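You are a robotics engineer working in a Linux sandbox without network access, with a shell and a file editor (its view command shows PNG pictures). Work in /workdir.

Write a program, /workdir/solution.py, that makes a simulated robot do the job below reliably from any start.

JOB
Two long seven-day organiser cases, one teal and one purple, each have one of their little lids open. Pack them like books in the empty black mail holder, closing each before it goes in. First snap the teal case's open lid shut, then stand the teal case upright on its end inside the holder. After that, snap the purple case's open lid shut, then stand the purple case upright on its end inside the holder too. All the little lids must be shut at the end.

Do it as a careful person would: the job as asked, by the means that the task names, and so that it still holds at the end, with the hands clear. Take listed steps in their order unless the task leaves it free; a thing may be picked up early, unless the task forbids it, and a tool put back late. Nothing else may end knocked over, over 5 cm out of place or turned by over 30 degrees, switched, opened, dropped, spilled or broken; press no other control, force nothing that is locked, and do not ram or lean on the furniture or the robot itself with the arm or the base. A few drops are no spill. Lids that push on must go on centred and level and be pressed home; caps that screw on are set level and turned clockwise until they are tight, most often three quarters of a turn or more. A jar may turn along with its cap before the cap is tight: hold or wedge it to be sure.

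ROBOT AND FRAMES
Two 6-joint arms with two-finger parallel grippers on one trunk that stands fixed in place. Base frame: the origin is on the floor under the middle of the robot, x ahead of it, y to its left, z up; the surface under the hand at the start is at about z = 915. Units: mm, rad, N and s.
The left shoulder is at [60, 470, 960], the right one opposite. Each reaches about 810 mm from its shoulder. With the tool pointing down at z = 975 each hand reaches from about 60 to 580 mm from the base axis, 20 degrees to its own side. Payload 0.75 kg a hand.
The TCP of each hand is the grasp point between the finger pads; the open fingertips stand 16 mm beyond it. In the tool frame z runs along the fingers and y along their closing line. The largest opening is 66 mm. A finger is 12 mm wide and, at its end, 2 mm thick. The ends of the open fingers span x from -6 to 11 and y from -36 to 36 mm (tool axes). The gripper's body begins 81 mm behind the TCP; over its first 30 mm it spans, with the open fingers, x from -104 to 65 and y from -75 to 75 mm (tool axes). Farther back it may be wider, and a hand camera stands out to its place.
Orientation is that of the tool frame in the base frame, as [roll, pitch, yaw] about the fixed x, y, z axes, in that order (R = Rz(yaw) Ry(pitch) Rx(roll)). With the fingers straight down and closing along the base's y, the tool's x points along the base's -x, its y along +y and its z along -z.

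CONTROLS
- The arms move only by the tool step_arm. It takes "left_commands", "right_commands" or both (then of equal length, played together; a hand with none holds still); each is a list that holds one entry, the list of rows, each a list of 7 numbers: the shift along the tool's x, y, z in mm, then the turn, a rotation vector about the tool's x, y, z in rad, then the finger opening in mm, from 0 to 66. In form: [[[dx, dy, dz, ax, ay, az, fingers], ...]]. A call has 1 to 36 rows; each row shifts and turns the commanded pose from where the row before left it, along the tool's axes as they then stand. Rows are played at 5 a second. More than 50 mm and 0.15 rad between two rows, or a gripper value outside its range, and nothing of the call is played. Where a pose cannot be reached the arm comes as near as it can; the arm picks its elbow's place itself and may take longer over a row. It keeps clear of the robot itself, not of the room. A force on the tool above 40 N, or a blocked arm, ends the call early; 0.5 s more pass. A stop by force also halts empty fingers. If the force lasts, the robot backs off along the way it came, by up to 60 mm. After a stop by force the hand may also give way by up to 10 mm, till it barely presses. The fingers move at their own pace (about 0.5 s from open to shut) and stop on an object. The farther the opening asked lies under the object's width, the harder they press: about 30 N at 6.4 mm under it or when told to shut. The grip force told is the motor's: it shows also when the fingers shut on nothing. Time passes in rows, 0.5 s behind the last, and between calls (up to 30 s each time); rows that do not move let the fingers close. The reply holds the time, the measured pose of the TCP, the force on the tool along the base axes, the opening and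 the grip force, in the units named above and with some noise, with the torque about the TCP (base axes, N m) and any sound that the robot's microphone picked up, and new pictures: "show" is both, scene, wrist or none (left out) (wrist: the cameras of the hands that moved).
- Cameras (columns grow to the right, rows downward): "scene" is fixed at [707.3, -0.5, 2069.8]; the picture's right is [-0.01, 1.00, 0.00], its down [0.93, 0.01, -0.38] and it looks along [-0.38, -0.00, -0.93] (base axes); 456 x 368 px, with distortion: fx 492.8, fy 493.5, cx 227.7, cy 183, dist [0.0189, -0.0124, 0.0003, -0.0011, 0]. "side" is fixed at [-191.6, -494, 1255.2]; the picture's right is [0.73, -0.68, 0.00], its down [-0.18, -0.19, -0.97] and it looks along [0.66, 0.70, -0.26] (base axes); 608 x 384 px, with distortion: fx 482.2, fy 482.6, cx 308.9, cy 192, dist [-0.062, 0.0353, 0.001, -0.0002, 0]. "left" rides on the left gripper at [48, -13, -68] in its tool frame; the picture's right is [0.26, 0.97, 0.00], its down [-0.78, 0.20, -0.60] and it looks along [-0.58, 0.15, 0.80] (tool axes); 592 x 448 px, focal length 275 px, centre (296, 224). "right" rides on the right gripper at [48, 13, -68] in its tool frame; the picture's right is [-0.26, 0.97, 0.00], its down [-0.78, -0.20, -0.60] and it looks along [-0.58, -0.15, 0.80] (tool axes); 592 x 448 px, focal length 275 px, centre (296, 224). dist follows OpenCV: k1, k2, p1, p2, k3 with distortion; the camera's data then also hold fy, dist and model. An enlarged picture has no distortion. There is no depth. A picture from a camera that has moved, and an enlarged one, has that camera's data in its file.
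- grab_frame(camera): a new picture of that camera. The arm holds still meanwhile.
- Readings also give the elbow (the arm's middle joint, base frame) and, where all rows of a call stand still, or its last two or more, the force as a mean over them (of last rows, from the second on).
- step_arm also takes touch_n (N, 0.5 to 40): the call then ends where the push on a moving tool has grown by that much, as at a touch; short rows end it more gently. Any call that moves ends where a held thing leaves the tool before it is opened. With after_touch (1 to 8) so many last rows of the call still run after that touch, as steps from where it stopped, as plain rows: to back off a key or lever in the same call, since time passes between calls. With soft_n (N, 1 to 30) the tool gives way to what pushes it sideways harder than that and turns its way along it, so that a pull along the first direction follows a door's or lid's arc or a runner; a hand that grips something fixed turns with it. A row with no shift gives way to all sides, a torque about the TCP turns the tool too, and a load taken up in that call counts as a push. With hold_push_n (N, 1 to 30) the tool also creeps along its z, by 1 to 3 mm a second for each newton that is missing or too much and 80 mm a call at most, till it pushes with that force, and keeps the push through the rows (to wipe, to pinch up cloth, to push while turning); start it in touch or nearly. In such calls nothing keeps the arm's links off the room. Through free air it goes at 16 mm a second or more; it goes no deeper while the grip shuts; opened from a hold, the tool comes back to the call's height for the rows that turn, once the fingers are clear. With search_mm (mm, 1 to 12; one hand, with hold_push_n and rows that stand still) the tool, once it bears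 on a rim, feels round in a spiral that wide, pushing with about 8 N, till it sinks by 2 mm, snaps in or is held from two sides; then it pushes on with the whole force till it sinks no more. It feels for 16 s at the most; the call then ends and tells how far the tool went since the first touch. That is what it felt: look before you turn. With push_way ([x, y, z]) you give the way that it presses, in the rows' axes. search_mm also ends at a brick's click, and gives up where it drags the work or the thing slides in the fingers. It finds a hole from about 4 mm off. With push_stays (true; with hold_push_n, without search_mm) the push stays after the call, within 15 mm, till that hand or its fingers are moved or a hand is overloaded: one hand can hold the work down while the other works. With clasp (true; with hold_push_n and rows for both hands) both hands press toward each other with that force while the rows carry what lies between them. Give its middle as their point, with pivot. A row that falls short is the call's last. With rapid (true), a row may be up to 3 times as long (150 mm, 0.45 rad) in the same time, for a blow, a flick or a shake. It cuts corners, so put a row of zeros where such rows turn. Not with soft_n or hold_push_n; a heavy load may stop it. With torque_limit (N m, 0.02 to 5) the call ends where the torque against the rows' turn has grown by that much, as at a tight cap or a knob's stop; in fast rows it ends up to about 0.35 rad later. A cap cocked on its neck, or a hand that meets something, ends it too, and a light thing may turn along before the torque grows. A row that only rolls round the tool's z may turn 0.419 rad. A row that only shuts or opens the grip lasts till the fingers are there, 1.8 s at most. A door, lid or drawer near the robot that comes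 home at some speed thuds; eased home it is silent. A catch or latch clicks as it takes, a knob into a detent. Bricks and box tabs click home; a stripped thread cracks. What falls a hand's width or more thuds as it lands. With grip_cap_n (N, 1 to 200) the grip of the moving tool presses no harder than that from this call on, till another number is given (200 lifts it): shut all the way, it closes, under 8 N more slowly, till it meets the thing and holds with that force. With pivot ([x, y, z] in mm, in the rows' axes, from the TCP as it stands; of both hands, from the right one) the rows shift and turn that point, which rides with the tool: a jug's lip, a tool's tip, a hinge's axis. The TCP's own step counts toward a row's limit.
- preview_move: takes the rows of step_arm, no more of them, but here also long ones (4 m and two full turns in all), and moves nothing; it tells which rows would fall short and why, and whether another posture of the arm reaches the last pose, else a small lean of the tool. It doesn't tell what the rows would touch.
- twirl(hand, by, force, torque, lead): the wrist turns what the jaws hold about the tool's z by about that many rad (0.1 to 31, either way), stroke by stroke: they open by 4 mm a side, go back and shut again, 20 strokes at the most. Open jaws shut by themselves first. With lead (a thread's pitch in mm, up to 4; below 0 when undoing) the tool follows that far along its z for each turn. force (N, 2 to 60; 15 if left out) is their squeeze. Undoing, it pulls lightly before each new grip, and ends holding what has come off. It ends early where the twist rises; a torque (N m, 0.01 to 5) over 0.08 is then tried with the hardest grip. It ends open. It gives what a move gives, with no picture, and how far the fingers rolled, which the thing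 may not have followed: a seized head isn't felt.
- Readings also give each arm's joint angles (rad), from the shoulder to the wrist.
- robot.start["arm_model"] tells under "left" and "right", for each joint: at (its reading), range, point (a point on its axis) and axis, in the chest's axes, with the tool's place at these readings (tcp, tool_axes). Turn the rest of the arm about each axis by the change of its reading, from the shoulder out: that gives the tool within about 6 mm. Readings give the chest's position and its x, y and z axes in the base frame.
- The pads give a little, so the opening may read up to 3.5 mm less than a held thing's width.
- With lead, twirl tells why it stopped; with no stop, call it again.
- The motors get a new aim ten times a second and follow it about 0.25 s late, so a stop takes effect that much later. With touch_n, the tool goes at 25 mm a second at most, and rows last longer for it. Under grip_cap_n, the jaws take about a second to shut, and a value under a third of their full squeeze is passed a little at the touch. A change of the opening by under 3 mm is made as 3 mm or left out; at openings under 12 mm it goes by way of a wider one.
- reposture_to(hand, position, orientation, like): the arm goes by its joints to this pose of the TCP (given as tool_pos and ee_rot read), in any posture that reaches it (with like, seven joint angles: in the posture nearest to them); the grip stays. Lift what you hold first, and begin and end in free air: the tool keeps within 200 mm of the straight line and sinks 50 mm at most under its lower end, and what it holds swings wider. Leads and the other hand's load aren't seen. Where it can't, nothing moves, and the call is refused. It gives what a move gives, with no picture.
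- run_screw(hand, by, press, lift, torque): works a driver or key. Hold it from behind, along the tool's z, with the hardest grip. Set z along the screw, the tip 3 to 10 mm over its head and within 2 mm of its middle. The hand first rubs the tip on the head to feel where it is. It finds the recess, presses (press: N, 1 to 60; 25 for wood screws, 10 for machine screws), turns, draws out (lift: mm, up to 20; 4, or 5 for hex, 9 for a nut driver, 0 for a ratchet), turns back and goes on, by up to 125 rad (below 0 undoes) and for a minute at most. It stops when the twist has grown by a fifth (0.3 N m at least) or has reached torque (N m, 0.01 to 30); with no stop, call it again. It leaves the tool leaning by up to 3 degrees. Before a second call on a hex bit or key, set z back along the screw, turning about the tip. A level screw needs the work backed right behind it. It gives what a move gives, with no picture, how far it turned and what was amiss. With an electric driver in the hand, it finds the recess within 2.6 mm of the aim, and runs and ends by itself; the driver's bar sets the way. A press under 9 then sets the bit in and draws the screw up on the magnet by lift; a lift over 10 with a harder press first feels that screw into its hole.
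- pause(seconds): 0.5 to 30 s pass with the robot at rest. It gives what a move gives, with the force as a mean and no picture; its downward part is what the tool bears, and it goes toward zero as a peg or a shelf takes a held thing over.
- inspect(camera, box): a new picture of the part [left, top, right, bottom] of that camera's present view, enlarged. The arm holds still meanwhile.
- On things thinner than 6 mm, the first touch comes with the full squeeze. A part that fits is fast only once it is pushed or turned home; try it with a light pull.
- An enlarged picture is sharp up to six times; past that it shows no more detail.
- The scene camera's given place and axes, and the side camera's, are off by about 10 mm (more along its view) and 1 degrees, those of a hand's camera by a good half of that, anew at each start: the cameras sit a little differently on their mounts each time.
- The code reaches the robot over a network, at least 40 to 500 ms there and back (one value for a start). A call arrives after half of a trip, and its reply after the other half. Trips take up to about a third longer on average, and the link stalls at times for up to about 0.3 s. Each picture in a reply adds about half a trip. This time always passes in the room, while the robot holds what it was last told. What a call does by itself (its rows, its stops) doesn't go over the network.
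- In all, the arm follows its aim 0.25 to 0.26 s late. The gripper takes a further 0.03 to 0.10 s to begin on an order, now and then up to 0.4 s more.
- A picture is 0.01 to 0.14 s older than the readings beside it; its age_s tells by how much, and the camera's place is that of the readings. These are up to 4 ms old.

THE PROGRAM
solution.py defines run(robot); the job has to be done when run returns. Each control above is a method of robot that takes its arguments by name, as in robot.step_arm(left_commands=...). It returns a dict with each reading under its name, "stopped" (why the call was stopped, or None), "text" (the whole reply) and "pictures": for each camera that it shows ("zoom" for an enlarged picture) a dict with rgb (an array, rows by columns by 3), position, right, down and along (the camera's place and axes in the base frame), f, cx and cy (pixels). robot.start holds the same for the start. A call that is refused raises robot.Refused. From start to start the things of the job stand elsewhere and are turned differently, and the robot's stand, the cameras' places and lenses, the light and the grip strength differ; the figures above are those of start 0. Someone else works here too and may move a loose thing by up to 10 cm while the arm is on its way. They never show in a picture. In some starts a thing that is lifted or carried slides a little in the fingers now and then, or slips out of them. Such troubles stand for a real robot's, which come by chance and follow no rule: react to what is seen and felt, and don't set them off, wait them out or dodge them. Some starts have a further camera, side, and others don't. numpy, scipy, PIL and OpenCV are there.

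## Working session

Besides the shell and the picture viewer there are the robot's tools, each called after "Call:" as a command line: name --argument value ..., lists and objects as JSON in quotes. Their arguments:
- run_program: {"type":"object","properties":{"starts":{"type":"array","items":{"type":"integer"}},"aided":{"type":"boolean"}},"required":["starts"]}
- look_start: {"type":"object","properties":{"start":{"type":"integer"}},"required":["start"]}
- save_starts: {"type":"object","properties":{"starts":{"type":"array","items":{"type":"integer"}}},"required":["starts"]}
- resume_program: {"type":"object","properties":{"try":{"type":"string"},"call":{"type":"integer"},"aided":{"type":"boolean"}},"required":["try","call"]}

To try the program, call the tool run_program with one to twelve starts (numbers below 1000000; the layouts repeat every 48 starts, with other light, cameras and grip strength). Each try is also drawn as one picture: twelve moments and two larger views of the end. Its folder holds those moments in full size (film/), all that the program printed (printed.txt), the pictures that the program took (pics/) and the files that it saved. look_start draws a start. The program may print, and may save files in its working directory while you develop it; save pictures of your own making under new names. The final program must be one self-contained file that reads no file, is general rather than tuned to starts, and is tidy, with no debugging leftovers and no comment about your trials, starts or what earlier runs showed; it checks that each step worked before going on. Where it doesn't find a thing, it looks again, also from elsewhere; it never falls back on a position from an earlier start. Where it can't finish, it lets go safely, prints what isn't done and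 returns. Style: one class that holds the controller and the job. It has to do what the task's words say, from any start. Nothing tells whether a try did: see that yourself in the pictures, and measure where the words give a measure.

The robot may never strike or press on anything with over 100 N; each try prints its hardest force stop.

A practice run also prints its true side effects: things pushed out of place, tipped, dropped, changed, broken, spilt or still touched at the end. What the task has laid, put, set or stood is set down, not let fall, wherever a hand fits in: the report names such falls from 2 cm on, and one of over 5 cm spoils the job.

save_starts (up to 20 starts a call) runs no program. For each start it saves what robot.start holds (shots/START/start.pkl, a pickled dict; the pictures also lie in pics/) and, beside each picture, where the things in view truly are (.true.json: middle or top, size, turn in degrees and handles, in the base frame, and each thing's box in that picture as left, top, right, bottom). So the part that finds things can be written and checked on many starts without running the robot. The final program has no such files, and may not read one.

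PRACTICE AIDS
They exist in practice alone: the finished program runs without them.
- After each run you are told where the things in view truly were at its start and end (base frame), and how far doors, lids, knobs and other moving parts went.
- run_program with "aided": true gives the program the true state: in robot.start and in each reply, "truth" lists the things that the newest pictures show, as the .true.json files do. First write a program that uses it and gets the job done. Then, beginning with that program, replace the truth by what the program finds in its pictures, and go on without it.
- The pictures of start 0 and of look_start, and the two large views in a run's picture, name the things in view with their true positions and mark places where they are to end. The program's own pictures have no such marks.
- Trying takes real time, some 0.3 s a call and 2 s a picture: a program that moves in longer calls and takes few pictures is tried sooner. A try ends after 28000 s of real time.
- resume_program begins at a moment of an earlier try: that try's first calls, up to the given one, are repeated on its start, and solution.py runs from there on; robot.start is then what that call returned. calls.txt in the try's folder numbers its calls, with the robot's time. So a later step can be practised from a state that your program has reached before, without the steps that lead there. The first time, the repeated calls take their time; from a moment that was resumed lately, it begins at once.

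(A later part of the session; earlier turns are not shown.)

```bash
cd /workdir; ls; ls src dev; wc -l src/* dev/*.py; cat src/geometry.py
```

```text
dev
pics
runs
shots
solution.py
src
start0
dev:
cams.pkl
col.py
dbg.py
exp1.py
exp2.py
exp3.py
f1.py
f2.py
f3.py
harness.py
harness2.py
kin.py
layouts.pkl
layouts.py
m1.png
m2.png
m3.png
mk.sh
mont.py
p1.py
p2.py
p2a.txt
p2b.txt
rect.py
summ.py
summ2.py
t10.py
t11.py
t12.py
t13.py
t2.py
t3.py
t4.py
t5.py
t6.py
t7.py
t8.py
t9.py
t_kin.py
truth.py
vis.py

src:
geometry.py
planning.py
  213 src/geometry.py
  192 src/planning.py
   59 dev/col.py
   31 dev/dbg.py
   20 dev/exp1.py
   26 dev/exp2.py
   41 dev/exp3.py
   31 dev/f1.py
   30 dev/f2.py
   30 dev/f3.py
   44 dev/harness.py
   51 dev/harness2.py
   37 dev/kin.py
   12 dev/layouts.py
   16 dev/mont.py
   32 dev/p1.py
   20 dev/p2.py
   33 dev/rect.py
   15 dev/summ.py
   16 dev/summ2.py
   16 dev/t10.py
   13 dev/t11.py
   19 dev/t12.py
   13 dev/t13.py
   11 dev/t2.py
    8 dev/t3.py
   15 dev/t4.py
   35 dev/t5.py
    6 dev/t6.py
   40 dev/t7.py
   20 dev/t8.py
   15 dev/t9.py
    6 dev/t_kin.py
   11 dev/truth.py
  217 dev/vis.py
 1394 total
"""Shut the open lid of the teal and of the purple pill case and stand both in the mail holder.

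Lengths are in mm, angles in rad, poses are 4x4 matrices in the robot's base frame.
A case's frame has x along it (Sunday to Saturday), y towards the hinges and z up from its underside.
The holder's frame has x along it, y towards its back plate and z up from the counter.
"""
from itertools import product
from types import SimpleNamespace as Record

import cv2
import numpy as np
from scipy.spatial.transform import Rotation

DEG = np.pi / 180
COUNTER_Z = 915.0
COLOURS = ("teal", "purple")


# ---------------------------------------------------------------- poses and boxes

def turn(axis, angle):
    """Rotation matrices about the x, y or z axis (0, 1, 2)."""
    angle = np.asarray(angle, float)
    i, j = (axis + 1) % 3, (axis + 2) % 3
    R = np.zeros(angle.shape + (3, 3))
    R[..., axis, axis] = 1
    R[..., i, i] = R[..., j, j] = np.cos(angle)
    R[..., j, i] = np.sin(angle)
    R[..., i, j] = -np.sin(angle)
    return R


def pose(R=np.eye(3), p=(0, 0, 0)):
    R, p = np.asarray(R, float), np.asarray(p, float)
    T = np.zeros(np.broadcast_shapes(R.shape[:-2], p.shape[:-1]) + (4, 4))
    T[..., :3, :3], T[..., :3, 3], T[..., 3, 3] = R, p, 1
    return T


def shift(x=0, y=0, z=0):
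    return pose(p=np.stack(np.broadcast_arrays(x, y, z), -1))


def inv(T):
    R = T[..., :3, :3].swapaxes(-1, -2)
    return pose(R, -(R @ T[..., :3, 3:])[..., 0])


def apply(T, X):
    X = np.asarray(X, float)
    origin = T[..., :3, 3] if X.ndim == 1 else T[..., None, :3, 3]
    return X @ T[..., :3, :3].swapaxes(-1, -2) + origin


def twist(A, B):
    """The shift and the turn, along the base axes, that lead from pose A to pose B."""
    return np.r_[B[:3, 3] - A[:3, 3], Rotation.from_matrix(B[:3, :3] @ A[:3, :3].T).as_rotvec()]


def nudge(T, d):
    return pose(Rotation.from_rotvec(d[3:]).as_matrix() @ T[:3, :3], T[:3, 3] + d[:3])


def grid(*axes):
    """All combinations of the given values, as one array for each axis."""
    return [a.ravel() for a in np.meshgrid(*axes, indexing="ij")]


def box(lo, hi, T=np.eye(4)):
    """A box as (pose of its middle, half sizes)."""
    lo, hi = np.array(lo, float), np.array(hi, float)
    return T @ pose(p=(lo + hi) / 2), (hi - lo) / 2


def moved(T, boxes):
    return [(T @ B, half) for B, half in boxes]


def gaps(P, radius, boxes):
    """The least distance between the boxes and each set of balls (P: ..., balls, 3)."""
    X = np.ascontiguousarray(np.moveaxis(P, -1, 0), np.float32)
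    flat = X.reshape(3, -1)
    best = np.full(flat.shape[1], np.inf, np.float32)
    for T, half in boxes:
        B = inv(T).astype(np.float32)
        d = np.abs(B[:3, :3] @ flat + B[:3, 3:]) - half.astype(np.float32)[:, None]
        depth = np.minimum(np.maximum(np.maximum(d[0], d[1]), d[2]), 0)
        d = np.square(np.maximum(d, 0))
        best = np.minimum(best, np.sqrt(d[0] + d[1] + d[2]) + depth)
    return (best.reshape(P.shape[:-1]) - radius).min(-1)


# ---------------------------------------------------------------- the things of the job

CASE_END, LID_PITCH, LIDS = 119.0, 34.0, 7
CASE_SECTION = np.array([(22, 0), (22, 28), (-25, 39), (-30, 39), (-30, 26), (-22, 0)], float)
CASE_POINTS = np.array([(x, y, z) for x in np.linspace(-CASE_END, CASE_END, 17) for y, z in CASE_SECTION])
HOLDER_END, HOLDER_SIDE, WALL, RIM, PLATE, FLOOR = 100.0, 40.0, 3.0, 110.0, 250.0, 4.0


def lid_frame(i, angle=0.0):
    """Origin on the hinge of lid i; the lid extends along -y."""
    return pose(turn(0, -angle), (LID_PITCH * (i - 3), 22, 27))


def case_boxes(lids):
    """The body, then each lid and its tab; lids maps the open lids to their angles."""
    boxes = [box((-CASE_END, -22, 0), (CASE_END, 22, 26))]
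    for i in range(LIDS):
        F = lid_frame(i, lids.get(i, 0.0))
        boxes += [box((-16.4, -52, -1), (16.4, 0, 1), F), box((-7, -51.8, 1), (7, -46.8, 12), F)]
    return boxes


def case_solid(T, lids=()):
    """A case's rough shape, as an obstacle."""
    boxes = [box((-CASE_END, -30, 0), (CASE_END, 22, 28)), box((-109, -30, 28), (109, -25, 39))]
    return moved(T, boxes + [box((-17, -52, -1), (17, 0, 12), lid_frame(i, lids[i])) for i in lids])


def holder_solid(T=np.eye(4)):
    """The pocket, taken as filled, and the back plate."""
    x, y = HOLDER_END, HOLDER_SIDE
    return [box((-x, -y, 0), (x, y - WALL, RIM), T), box((-x, y - WALL, 0), (x, y, PLATE), T)]


def holder_walls(T, thick=WALL):
    x, y = HOLDER_END - WALL, HOLDER_SIDE - WALL
    return [box((-x - thick, -y - thick, 0), (x + thick, -y, RIM), T),
            box((-x - thick, -y, 0), (-x, y, RIM), T), box((x, -y, 0), (x + thick, y, RIM), T),
            box((-HOLDER_END, y, 0), (HOLDER_END, y + thick, PLATE), T)]


# The workplace, in the frame of the holder where it is first seen, at the counter's corner.
COUNTER_FROM, COUNTER_TO = (-112, -700), (378, 33)
KEEP_OUT = [box((378, -700, -400), (900, 120, 900)),     # the fridge
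            box((-25, -900, 425), (400, -330, 900)),     # the wall cabinet
            box((0, -700, 0), (380, -340, 150)),         # tubes and bottles
            box((235, -450, 0), (380, -235, 190))]       # tall jars
ROBOT_STAND = [box((-400, -700, 700), (210, 700, 865)), box((-190, -40, 860), (-110, 40, 2000))]


# ---------------------------------------------------------------- the arms

SHOULDER = {"left": np.array([60.0, 470, 960]), "right": np.array([60.0, -470, 960])}
MIRROR = {"left": np.array([-1.0, 1, 1, -1, 1, -1]), "right": np.ones(6)}
UPPER, CRANK, FORE, HAND = 300.0, 60.0, 300.0, 199.7
JOINT_MIN = np.array([-3.054, -1.815, 0.5, -3.054, 0.2, -3.054])   # clear of the stretched elbow and wrist
JOINT_MAX = np.array([3.054, 1.222, 2.9, 3.054, 2.199, 3.054])
WIDE_OPEN = 66.0
FINGERTIP = shift(3, 0, 18)


def forward(side, q):
    """The tool's pose and the corners of the arm (shoulder, crank, elbow, wrist) for joint angles q."""
    a = np.moveaxis(np.asarray(q) * MIRROR[side], -1, 0)
    waist = turn(2, a[0])
    upper, fore = waist @ turn(1, a[1]), waist @ turn(1, a[1] + a[2])
    crank = SHOULDER[side] + UPPER * upper[..., 2]
    elbow = crank + CRANK * upper[..., 0]
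    wrist = elbow + FORE * fore[..., 2]
    R = fore @ turn(2, a[3]) @ turn(1, a[4]) @ turn(2, a[5])
    return pose(R, wrist + HAND * R[..., 2]), (SHOULDER[side], crank, elbow, wrist)


def inverse(side, T):
    """Joint angles for tool poses, with the elbow up and the wrist bent forward; nan if out of reach."""
    upper, crank = np.hypot(UPPER, CRANK), np.arctan2(CRANK, UPPER)
    w = T[..., :3, 3] - HAND * T[..., :3, 2] - SHOULDER[side]
    d = np.linalg.norm(w, axis=-1)
    d = np.where((d > 60) & (d < upper + FORE), d, np.nan)
    waist = np.arctan2(w[..., 1], w[..., 0])
    lift = np.arccos(w[..., 2] / d) - np.arccos((upper ** 2 + d ** 2 - FORE ** 2) / (2 * upper * d)) - crank
    bend = np.pi - np.arccos((upper ** 2 + FORE ** 2 - d ** 2) / (2 * upper * FORE)) + crank
    M = (turn(2, waist) @ turn(1, lift + bend)).swapaxes(-1, -2) @ T[..., :3, :3]
    wrist = (np.arctan2(M[..., 1, 2], M[..., 0, 2]), np.arccos(np.clip(M[..., 2, 2], -1, 1)),
             np.arctan2(M[..., 2, 1], -M[..., 2, 0]))
    return np.stack([waist, lift, bend, *wrist], -1) * MIRROR[side]


def leeway(q):
    """How far joint angles stay inside their ranges."""
    return np.nan_to_num(np.minimum(q - JOINT_MIN, JOINT_MAX - q).min(-1), nan=-1)


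def finger_balls(opening):
    """Both fingers as balls (x, y, z, radius) in the tool frame."""
    balls = []
    for z in (16, 10, 4, -3, -11, -20, -30, -42, -55, -68):
        x0, x1 = np.interp(z, (-75, -52, 18), (-22, -27, -3)), np.interp(z, (-75, -45, 18), (26, 33, 9))
        y0, y1 = np.interp(z, (-55, 18), (6, 0)), np.interp(z, (-45, 18), (28, 2.5))
        r = max(2, (y1 - y0) / 2)
        for x, s in product(np.linspace(x0 + 0.8 * r, x1 - 0.8 * r, 3), (-1, 1)):
            balls.append((x, s * (opening + y0 + y1) / 2, z, r))
    return np.array(balls)


def palm_balls(side):
    """The gripper's rail, camera, motor, bracket and wrist as balls in the tool frame."""
    lens = 13 if side == "right" else -13
    balls = [(x, y, -87, 15) for x in (-11, 15) for y in np.linspace(-66, 66, 7)]
    balls += [(52 + x, lens + y, -78, 11) for x in (-4, 4) for y in (-4, 4)] + [(40, lens, -87, 14)]
    balls += [(x, 0, -117, 25) for x in (-20, -2)]
    balls += [(x, y, z, 17) for x, z in ((-55, -118), (-77, -120), (-100, -112)) for y in (-11, 11)]
    return np.array(balls + [(0, 0, z, 33) for z in (-150, -175, -200)], float)


def link_balls(corners):
    """The centres and radii of balls along the upper arm and the forearm."""
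    shoulder, crank, elbow, wrist = (c[..., None, :] for c in corners)
    t = np.linspace(0, 1, 13)[:, None]
    centres = np.concatenate([shoulder + t[2::2] * (crank - shoulder), elbow + t * (wrist - elbow)], -2)
    return centres, np.r_[np.full(6, 33.0), np.interp(t[:, 0], (0, 0.25, 0.55, 0.75), (38, 24, 24, 31))]
```

```bash
cd /workdir; cat src/planning.py; cat dev/p1.py dev/p2.py
```

```text
# ---------------------------------------------------------------- planning
# A plan's risk adds up how near it comes to obstacles and to the ends of the joints' ranges.

def risk_of(clearance):
    return np.exp(np.minimum((10 - clearance) / 5, 20))


def joints_for(arm, T):
    """Joint angles that bring the real hand to poses T; arm.skew leads from the read pose to the real one."""
    return inverse(arm.side, T @ inv(arm.skew))


def path_risk(arm, T, opening, world):
    """Risk of short tool paths T (paths, poses, 4, 4)."""
    q = joints_for(arm, T)
    room = leeway(q).min(1)
    room[~(np.abs(np.diff(q, axis=1)).max((1, 2), initial=0) < 1.2)] = -1
    ok = np.flatnonzero(room > 0.03)
    risk = np.full(len(T), np.inf)
    fingers, palm = finger_balls(opening), palm_balls(arm.side)
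    tips = np.interp(fingers[:, 2], (-10, 16), (2, 12))      # the tips are meant to come near the counter
    for part in np.array_split(ok, len(ok) // 300 + 1):
        links, radii = link_balls(forward(arm.side, q[part])[1])
        F, P = apply(T[part], fingers[:, :3]), apply(T[part], palm[:, :3])
        solid = world.fixed + world.holder
        clear = [gaps(F, fingers[:, 3], solid + world.standing), gaps(F, fingers[:, 3] - tips, [world.counter]),
                 gaps(P, palm[:, 3], solid + world.standing + [world.counter]) - 3,
                 gaps(links, radii, solid + world.standing + [world.counter]) - 5]
        if world.lying:
            clear += [gaps(F, fingers[:, 3], world.lying) + 8, gaps(P, palm[:, 3], world.lying)]
        risk[part] = sum(risk_of(c.min(1)) for c in clear) + np.exp((0.05 - room[part]) / 0.08)
    return risk


def grasp_pose(end, roll, lean, along, cant):
    """The tool in a case's frame, gripping across its width, 'along' from its middle towards its top 'end'
    (+-1). The hand leans towards that end by 'lean' and sideways by 'cant'; roll (+-1) tells which side of
    the hand faces that end."""
    R = turn(0, cant) @ turn(1, end * lean) @ turn(2, (end * roll < 0) * np.pi) @ np.diag([1.0, -1, -1])
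    height = 24 + 2 * np.sin(lean) ** 2 + 18 * np.abs(cant)
    return pose(R, np.stack([end * along, np.full(end.shape, -4), height], -1)) @ shift(-3)


def grasp_choices(side, leans, alongs, cants=(0,)):
    """Grasps whose palm clears the case, their top ends, and what each adds to the risk."""
    end, roll, lean, along, cant = grid((1, -1), (1, -1), np.array(leans) * DEG, alongs, np.array(cants) * DEG)
    G, palm = grasp_pose(end, roll, lean, along, cant), palm_balls(side)
    risk = risk_of(gaps(apply(G, palm[:, :3]), palm[:, 3], case_solid(np.eye(4))))
    ok = (risk < 1) & ((along > 0) | (end > 0))
    return G[ok], end[ok], (risk + 0.1 * (along / 100) ** 2 + 0.1 * np.sin(lean) ** 2 + 4 * np.abs(cant))[ok]


def pick_path(T):
    """Poses of an approach and a lift for grasps T."""
    return np.stack([T @ shift(z=-55), T, shift(z=50) @ T], -3)


def standing_pose(end, facing, x, y):
    """A case on its end on the holder's floor, its underside facing the given way, centred on (x, y)."""
    end, facing, x, y = np.broadcast_arrays(end, facing, x, y)
    R = turn(2, facing) @ turn(0, (end < 0) * np.pi) @ turn(1, -np.pi / 2)
    section = CASE_SECTION @ R[..., :2, 1:].swapaxes(-1, -2)
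    middle = (section.max(-2) + section.min(-2)) / 2
    return pose(R, np.stack([x - middle[..., 0], y - middle[..., 1], np.full(x.shape, FLOOR + CASE_END)], -1))


def entry_path(K, tilt):
    """A case's poses, in the holder's frame, from above the rim down to the standing poses K. It starts
    tilted along the holder by 'tilt', with its foot kept off the end wall, and straightens as it sinks."""
    rim = RIM - FLOOR
    lift = np.array([rim + 22, rim - 5, rim - 35, rim - 65, 15, 0])
    angle = np.asarray(tilt)[..., None] * np.array([1, 0.85, 0.6, 0.3, 0, 0])
    way = np.sign(tilt)[..., None]
    section = apply(K, CASE_POINTS[:6])[..., 0]
    middle, half = (section.max(-1) + section.min(-1))[..., None] / 2, np.ptp(section, axis=-1)[..., None] / 2
    lift = lift + half * np.abs(np.sin(angle))
    reach = way * middle + np.maximum(rim - lift, 0) * np.abs(np.tan(angle)) + half / np.cos(angle)
    back = np.maximum(reach - np.maximum(HOLDER_END - WALL - 14, way * middle + half), 0)
    back[..., 0] = back[..., 1]
    return (shift(middle - way * back, 0, FLOOR + lift) @ pose(turn(1, angle))
            @ shift(-middle, 0, -FLOOR) @ K[..., None, :, :])


def place_risk(arm, G, path, world):
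    """Risk of taking a case, held at G, along paths (paths, poses, 4, 4) into the holder and backing off."""
    T = path @ G[..., None, :, :]
    risk = path_risk(arm, np.concatenate([T, T[:, -1:] @ shift(z=-45)], 1), WIDE_OPEN - 2, world)
    ok = np.isfinite(risk)
    walls = holder_walls(world.H, 15) + world.standing
    risk[ok] += risk_of(gaps(apply(path[ok], CASE_POINTS), 0, walls).min(1) + 2)
    return risk


def placings(arm, G, end, slots, world):
    """For each grasp, the least risky way to stand the case at one of the slots: risks and the case's paths."""
    g, facing, slot, y = grid(np.arange(len(G)), np.arange(-180, 180, 10) * DEG, np.arange(len(slots)), (0, -7))
    K = standing_pose(end[g], facing, np.array(list(slots))[slot], y)
    bias = 0.3 * np.cos(facing) ** 2 + np.array(list(slots.values()))[slot]
    ok = leeway(joints_for(arm, world.H @ K @ G[g])) > 0.03
    g, K, bias = g[ok], K[ok], bias[ok]
    first = path_risk(arm, (world.H @ K @ G[g])[:, None], WIDE_OPEN - 2, world) + bias
    first += risk_of(gaps(apply(world.H @ K, CASE_POINTS), 0, holder_walls(world.H, 15) + world.standing) + 2)
    keep = [i for k in range(len(G)) for i in sorted(np.flatnonzero((g == k) & (first < 12)), key=first.__getitem__)[:10]]
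    i, tilt = grid(np.array(keep, int), np.array([0, -15, 15, -30, 30, -45, 45]) * DEG)
    paths = world.H @ entry_path(K[i], tilt)
    risks = place_risk(arm, G[g[i]], paths, world) + bias[i] + 0.8 * np.abs(tilt)
    risk, path = np.full(len(G), np.inf), np.zeros((len(G),) + paths.shape[1:])
    for j in np.argsort(-risks):
        risk[g[i[j]]], path[g[i[j]]] = risks[j], paths[j]
    return risk, path


LEANS, ALONGS = (-30, -15, 0, 15, 30, 45, 60, 75, 90, 97, 105), (34, 68, 102)
SLOTS = (-62, -35, -5, 25, 58)
DETOUR = 1.0


def slot_costs(arms, world):
    """For each slot, the risk that a case standing there leaves for the next one."""
    costs = []
    for x in SLOTS:
        then = Record(**{**vars(world), "lying": [], "standing": [box((x - 29, -26, 0), (x + 29, 26, 242), world.H)]})
        free = [other for other in SLOTS if abs(other - x) > 55]
        best = 10.0
        for arm in arms:
            G, end, risk = grasp_choices(arm.side, (-15, 0, 15, 105), ALONGS)
            best = min(best, (placings(arm, G, end, dict.fromkeys(free, 0), then)[0] + risk).min())
        costs.append(best)
    return dict(zip(SLOTS, costs))


def lying_places(world):
    """Poses in which a case can lie on the counter, clear of everything, at most a little over an edge."""
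    x, y, yaw = grid(np.arange(-40, 300, 20), np.arange(-290, -30, 15), np.arange(-180, 180, 15) * DEG)
    K = pose(turn(2, yaw), np.stack([x, y, 0 * x], -1))
    P = apply(K, CASE_POINTS)[..., :2]
    over = np.maximum(np.subtract(COUNTER_FROM, P), P - COUNTER_TO).max((1, 2))
    K = world.room @ K[over < 50]
    return K[gaps(apply(K, CASE_POINTS), 0, world.fixed + world.holder + world.lying) > 25]


def pick_table(arm, places, G, world):
    """The risk of each grasp G (columns) on a case at each of the places (rows)."""
    T = (places[:, None] @ G).reshape(-1, 4, 4)
    return path_risk(arm, pick_path(T), WIDE_OPEN, world).reshape(len(places), len(G))


def plan_relocation(arms, starts, goals, goal_risk, world):
    """For a case at each of the starts, the best way to lay it down at one of the goals."""
    plans = [Record(risk=np.inf) for _ in starts]
    for arm in arms:
        G, _, risk = grasp_choices(arm.side, (-30, -15, 0, 15, 30, 45), (0, 34, 68, 102), (0, -15, 15))
        take = risk + pick_table(arm, starts, G, world)
        useful = np.argsort(take.min(0))[:40]
        G, take = G[useful], take[:, useful]
        leave = goal_risk[:, None] + pick_table(arm, goals, G, world) + DETOUR
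        q = joints_for(arm, goals[:, None] @ G)
        for i, K in enumerate(starts):
            total = take[i] + leave + 0.08 * np.nan_to_num(np.abs(q - joints_for(arm, K @ G)).sum(-1))
            goal, g = np.unravel_index(total.argmin(), total.shape)
            if total[goal, g] < plans[i].risk:
                plans[i] = Record(risk=total[goal, g], arm=arm, grasp=G[g], goal=goals[goal], path=None)
    return plans


def plan_standing(arms, K, slots, world):
    """The next step for the case lying at K: either a grasp and a path into the holder, or, where that is
    less risky, a grasp and a goal on the counter from which it can be taken better."""
    best, options = Record(risk=np.inf), []
    for arm in arms:
        G, end, risk = grasp_choices(arm.side, LEANS, ALONGS)
        placing, paths = placings(arm, G, end, slots, world)
        risk = risk + placing
        total = risk + pick_table(arm, K[None], G, world)[0]
        options += [(risk[j], arm, G[j]) for j in np.argsort(risk)[:8] if risk[j] < 20]
        j = total.argmin()
        if total[j] < best.risk:
            best = Record(risk=total[j], arm=arm, grasp=G[j], goal=None, path=paths[j])
    floor = min([r for r, _, _ in options], default=np.inf) + 0.5
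    if best.risk <= floor + DETOUR:
        return best
    places = lying_places(world)
    risk = np.min([r + pick_table(arm, places, G[None], world)[:, 0] for r, arm, G in options], 0)
    top = np.argsort(risk)[:200]
    best = min(best, plan_relocation(arms, K[None], places[top], risk[top], world)[0], key=lambda plan: plan.risk)
    if best.risk <= floor + 5 * DETOUR:
        return best
    stops = places[np.linspace(0, len(places) - 1, 90).astype(int)]
    onward = np.array([plan.risk for plan in plan_relocation(arms, stops, places[top], risk[top], world)])
    return min(best, plan_relocation(arms, K[None], stops, onward, world)[0], key=lambda plan: plan.risk)
import pickle,time,sys
for f in('geometry','planning'): exec(open(f'/workdir/src/{f}.py').read())
np.set_printoptions(suppress=True,linewidth=170,precision=2)
Ls=pickle.load(open('/workdir/dev/layouts.pkl','rb'))
Hs={}
for k,L in Ls.items():
    H=L['O']['holder']; Hs.setdefault((int(round(np.degrees(np.arctan2(H[1,0],H[0,0]))/45)),int(H[0,3]),int(round(H[1,3]/10)*10)),H)
def mkworld(H,standing=[],lying=[]):
    return Record(H=H,room=H,fixed=moved(H,KEEP_OUT)+ROBOT_STAND,counter=box((*COUNTER_FROM,-400),(*COUNTER_TO,0),H),holder=holder_solid(H),standing=standing,lying=lying)
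def descr(G,path,H):
    K=inv(H)@path; z=G[:3,2]; e=np.sign(K[-1][2,0])
    return f"e{e:+.0f} r{np.sign(G[:3,0]@(e*-z[2],0,z[0]*e)):+.0f} b{np.degrees(np.arctan2(-e*z[0],-z[2])):4.0f} xg{e*(G@shift(3))[0,3]:4.0f} psi{np.degrees(np.arctan2(-K[-1][1,2],-K[-1][0,2])):5.0f} tilt{np.degrees(np.arcsin(e*K[0][0,0])):4.0f}"
if __name__=='__main__':
  for key in sorted(Hs):
    if key[0]==0 and (key[2]<100): continue
    H=Hs[key]; w=mkworld(H); print(key)
    for side in SHOULDER:
        arm=Record(side=side,skew=np.eye(4)); G,end,gr=grasp_choices(side,(-30,-15,0,15,30,45,60,75,90,105),(34,68,102))
        for x in(-60,0,55):
            t=time.time(); r,p=placings(arm,G,end,[x],w); r=r+gr; i=r.argmin()
            if r[i]<20: print('  ',side[0],x,f'{r[i]:.2f} n<2:{(r<2).sum()}',descr(G[i],p[i],H),f'{time.time()-t:.1f}s')
def explain(arm,T,opening,w):
    fingers,palm=finger_balls(opening),palm_balls(arm.side); q=joints_for(arm,T); links,radii=link_balls(forward(arm.side,q)[1])
    F,P=apply(T,fingers[:,:3]),apply(T,palm[:,:3]); out=[]
    names=dict(zip('fridge cabinet tubes jars table pole'.split(),[[b] for b in w.fixed])); names.update(pocket=w.holder[:1],plate=w.holder[1:],standing=w.standing,lying=w.lying,counter=[w.counter])
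    for pn,(X,r) in dict(F=(F,fingers[:,3]),P=(P,palm[:,3]),L=(links,radii)).items():
        for n,b in names.items():
            if b:
                g=gaps(X,r,b)
                if g.min()<22: out.append(f'{pn}-{n}[{g.argmin()}]{g.min():.0f}')
    m=np.minimum(q-JOINT_MIN,JOINT_MAX-q); i,j=np.unravel_index(np.nanargmin(m),m.shape)
    return ' '.join(out)+f' q{j+1}[{i}] {m[i,j]:.2f}'
from p1 import *
arms=[Record(side=s,skew=np.eye(4)) for s in SHOULDER]
def fmt(K,H):
    K=inv(H)@K; return f"({K[0,3]:.0f},{K[1,3]:.0f},{np.degrees(np.arctan2(K[1,0],K[0,0])):.0f})"
V='v' in sys.argv; sel=[int(a) for a in sys.argv[1:] if a!='v'] or sorted(Ls)
for k in sel:
    O=Ls[k]['O']; H=O['holder']; t=time.time(); standing=[]; txt=f"{k:2d} {np.round(H[:2,3]).astype(int)}"
    for n in COLOURS:
        w=mkworld(H,standing,case_solid(O['purple'],{5:70*DEG}) if n=='teal' else []); K=O[n]
        slots=slot_costs(arms,w) if n=='teal' else dict.fromkeys(SLOTS,0)
        lo=min(slots.values()); slots={x:c-lo for x,c in slots.items()}
        for it in range(3):
            p=plan_standing(arms,K,slots,w)
            if not np.isfinite(p.risk): txt+=' | NONE'; break
            if V:
                txt+='\n      pick: '+explain(p.arm,pick_path(K@p.grasp),66,w)+'\n      put: '+(explain(p.arm,p.path@p.grasp,64,w) if p.goal is None else explain(p.arm,pick_path(p.goal@p.grasp),66,w))+'\n   '
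            if p.goal is None:
                txt+=f" | {p.arm.side[0]} {p.risk:.1f} {descr(p.grasp,p.path,H)} x{(inv(H)@p.path[-1])[0,3]:.0f}".replace('  ',' '); standing=case_solid(p.path[-1]); break
            txt+=f" | MOVE {p.arm.side[0]} {p.risk:.1f} {fmt(p.goal,H)}"; K=p.goal
    print(txt,f'{time.time()-t:.0f}s',flush=True)
```

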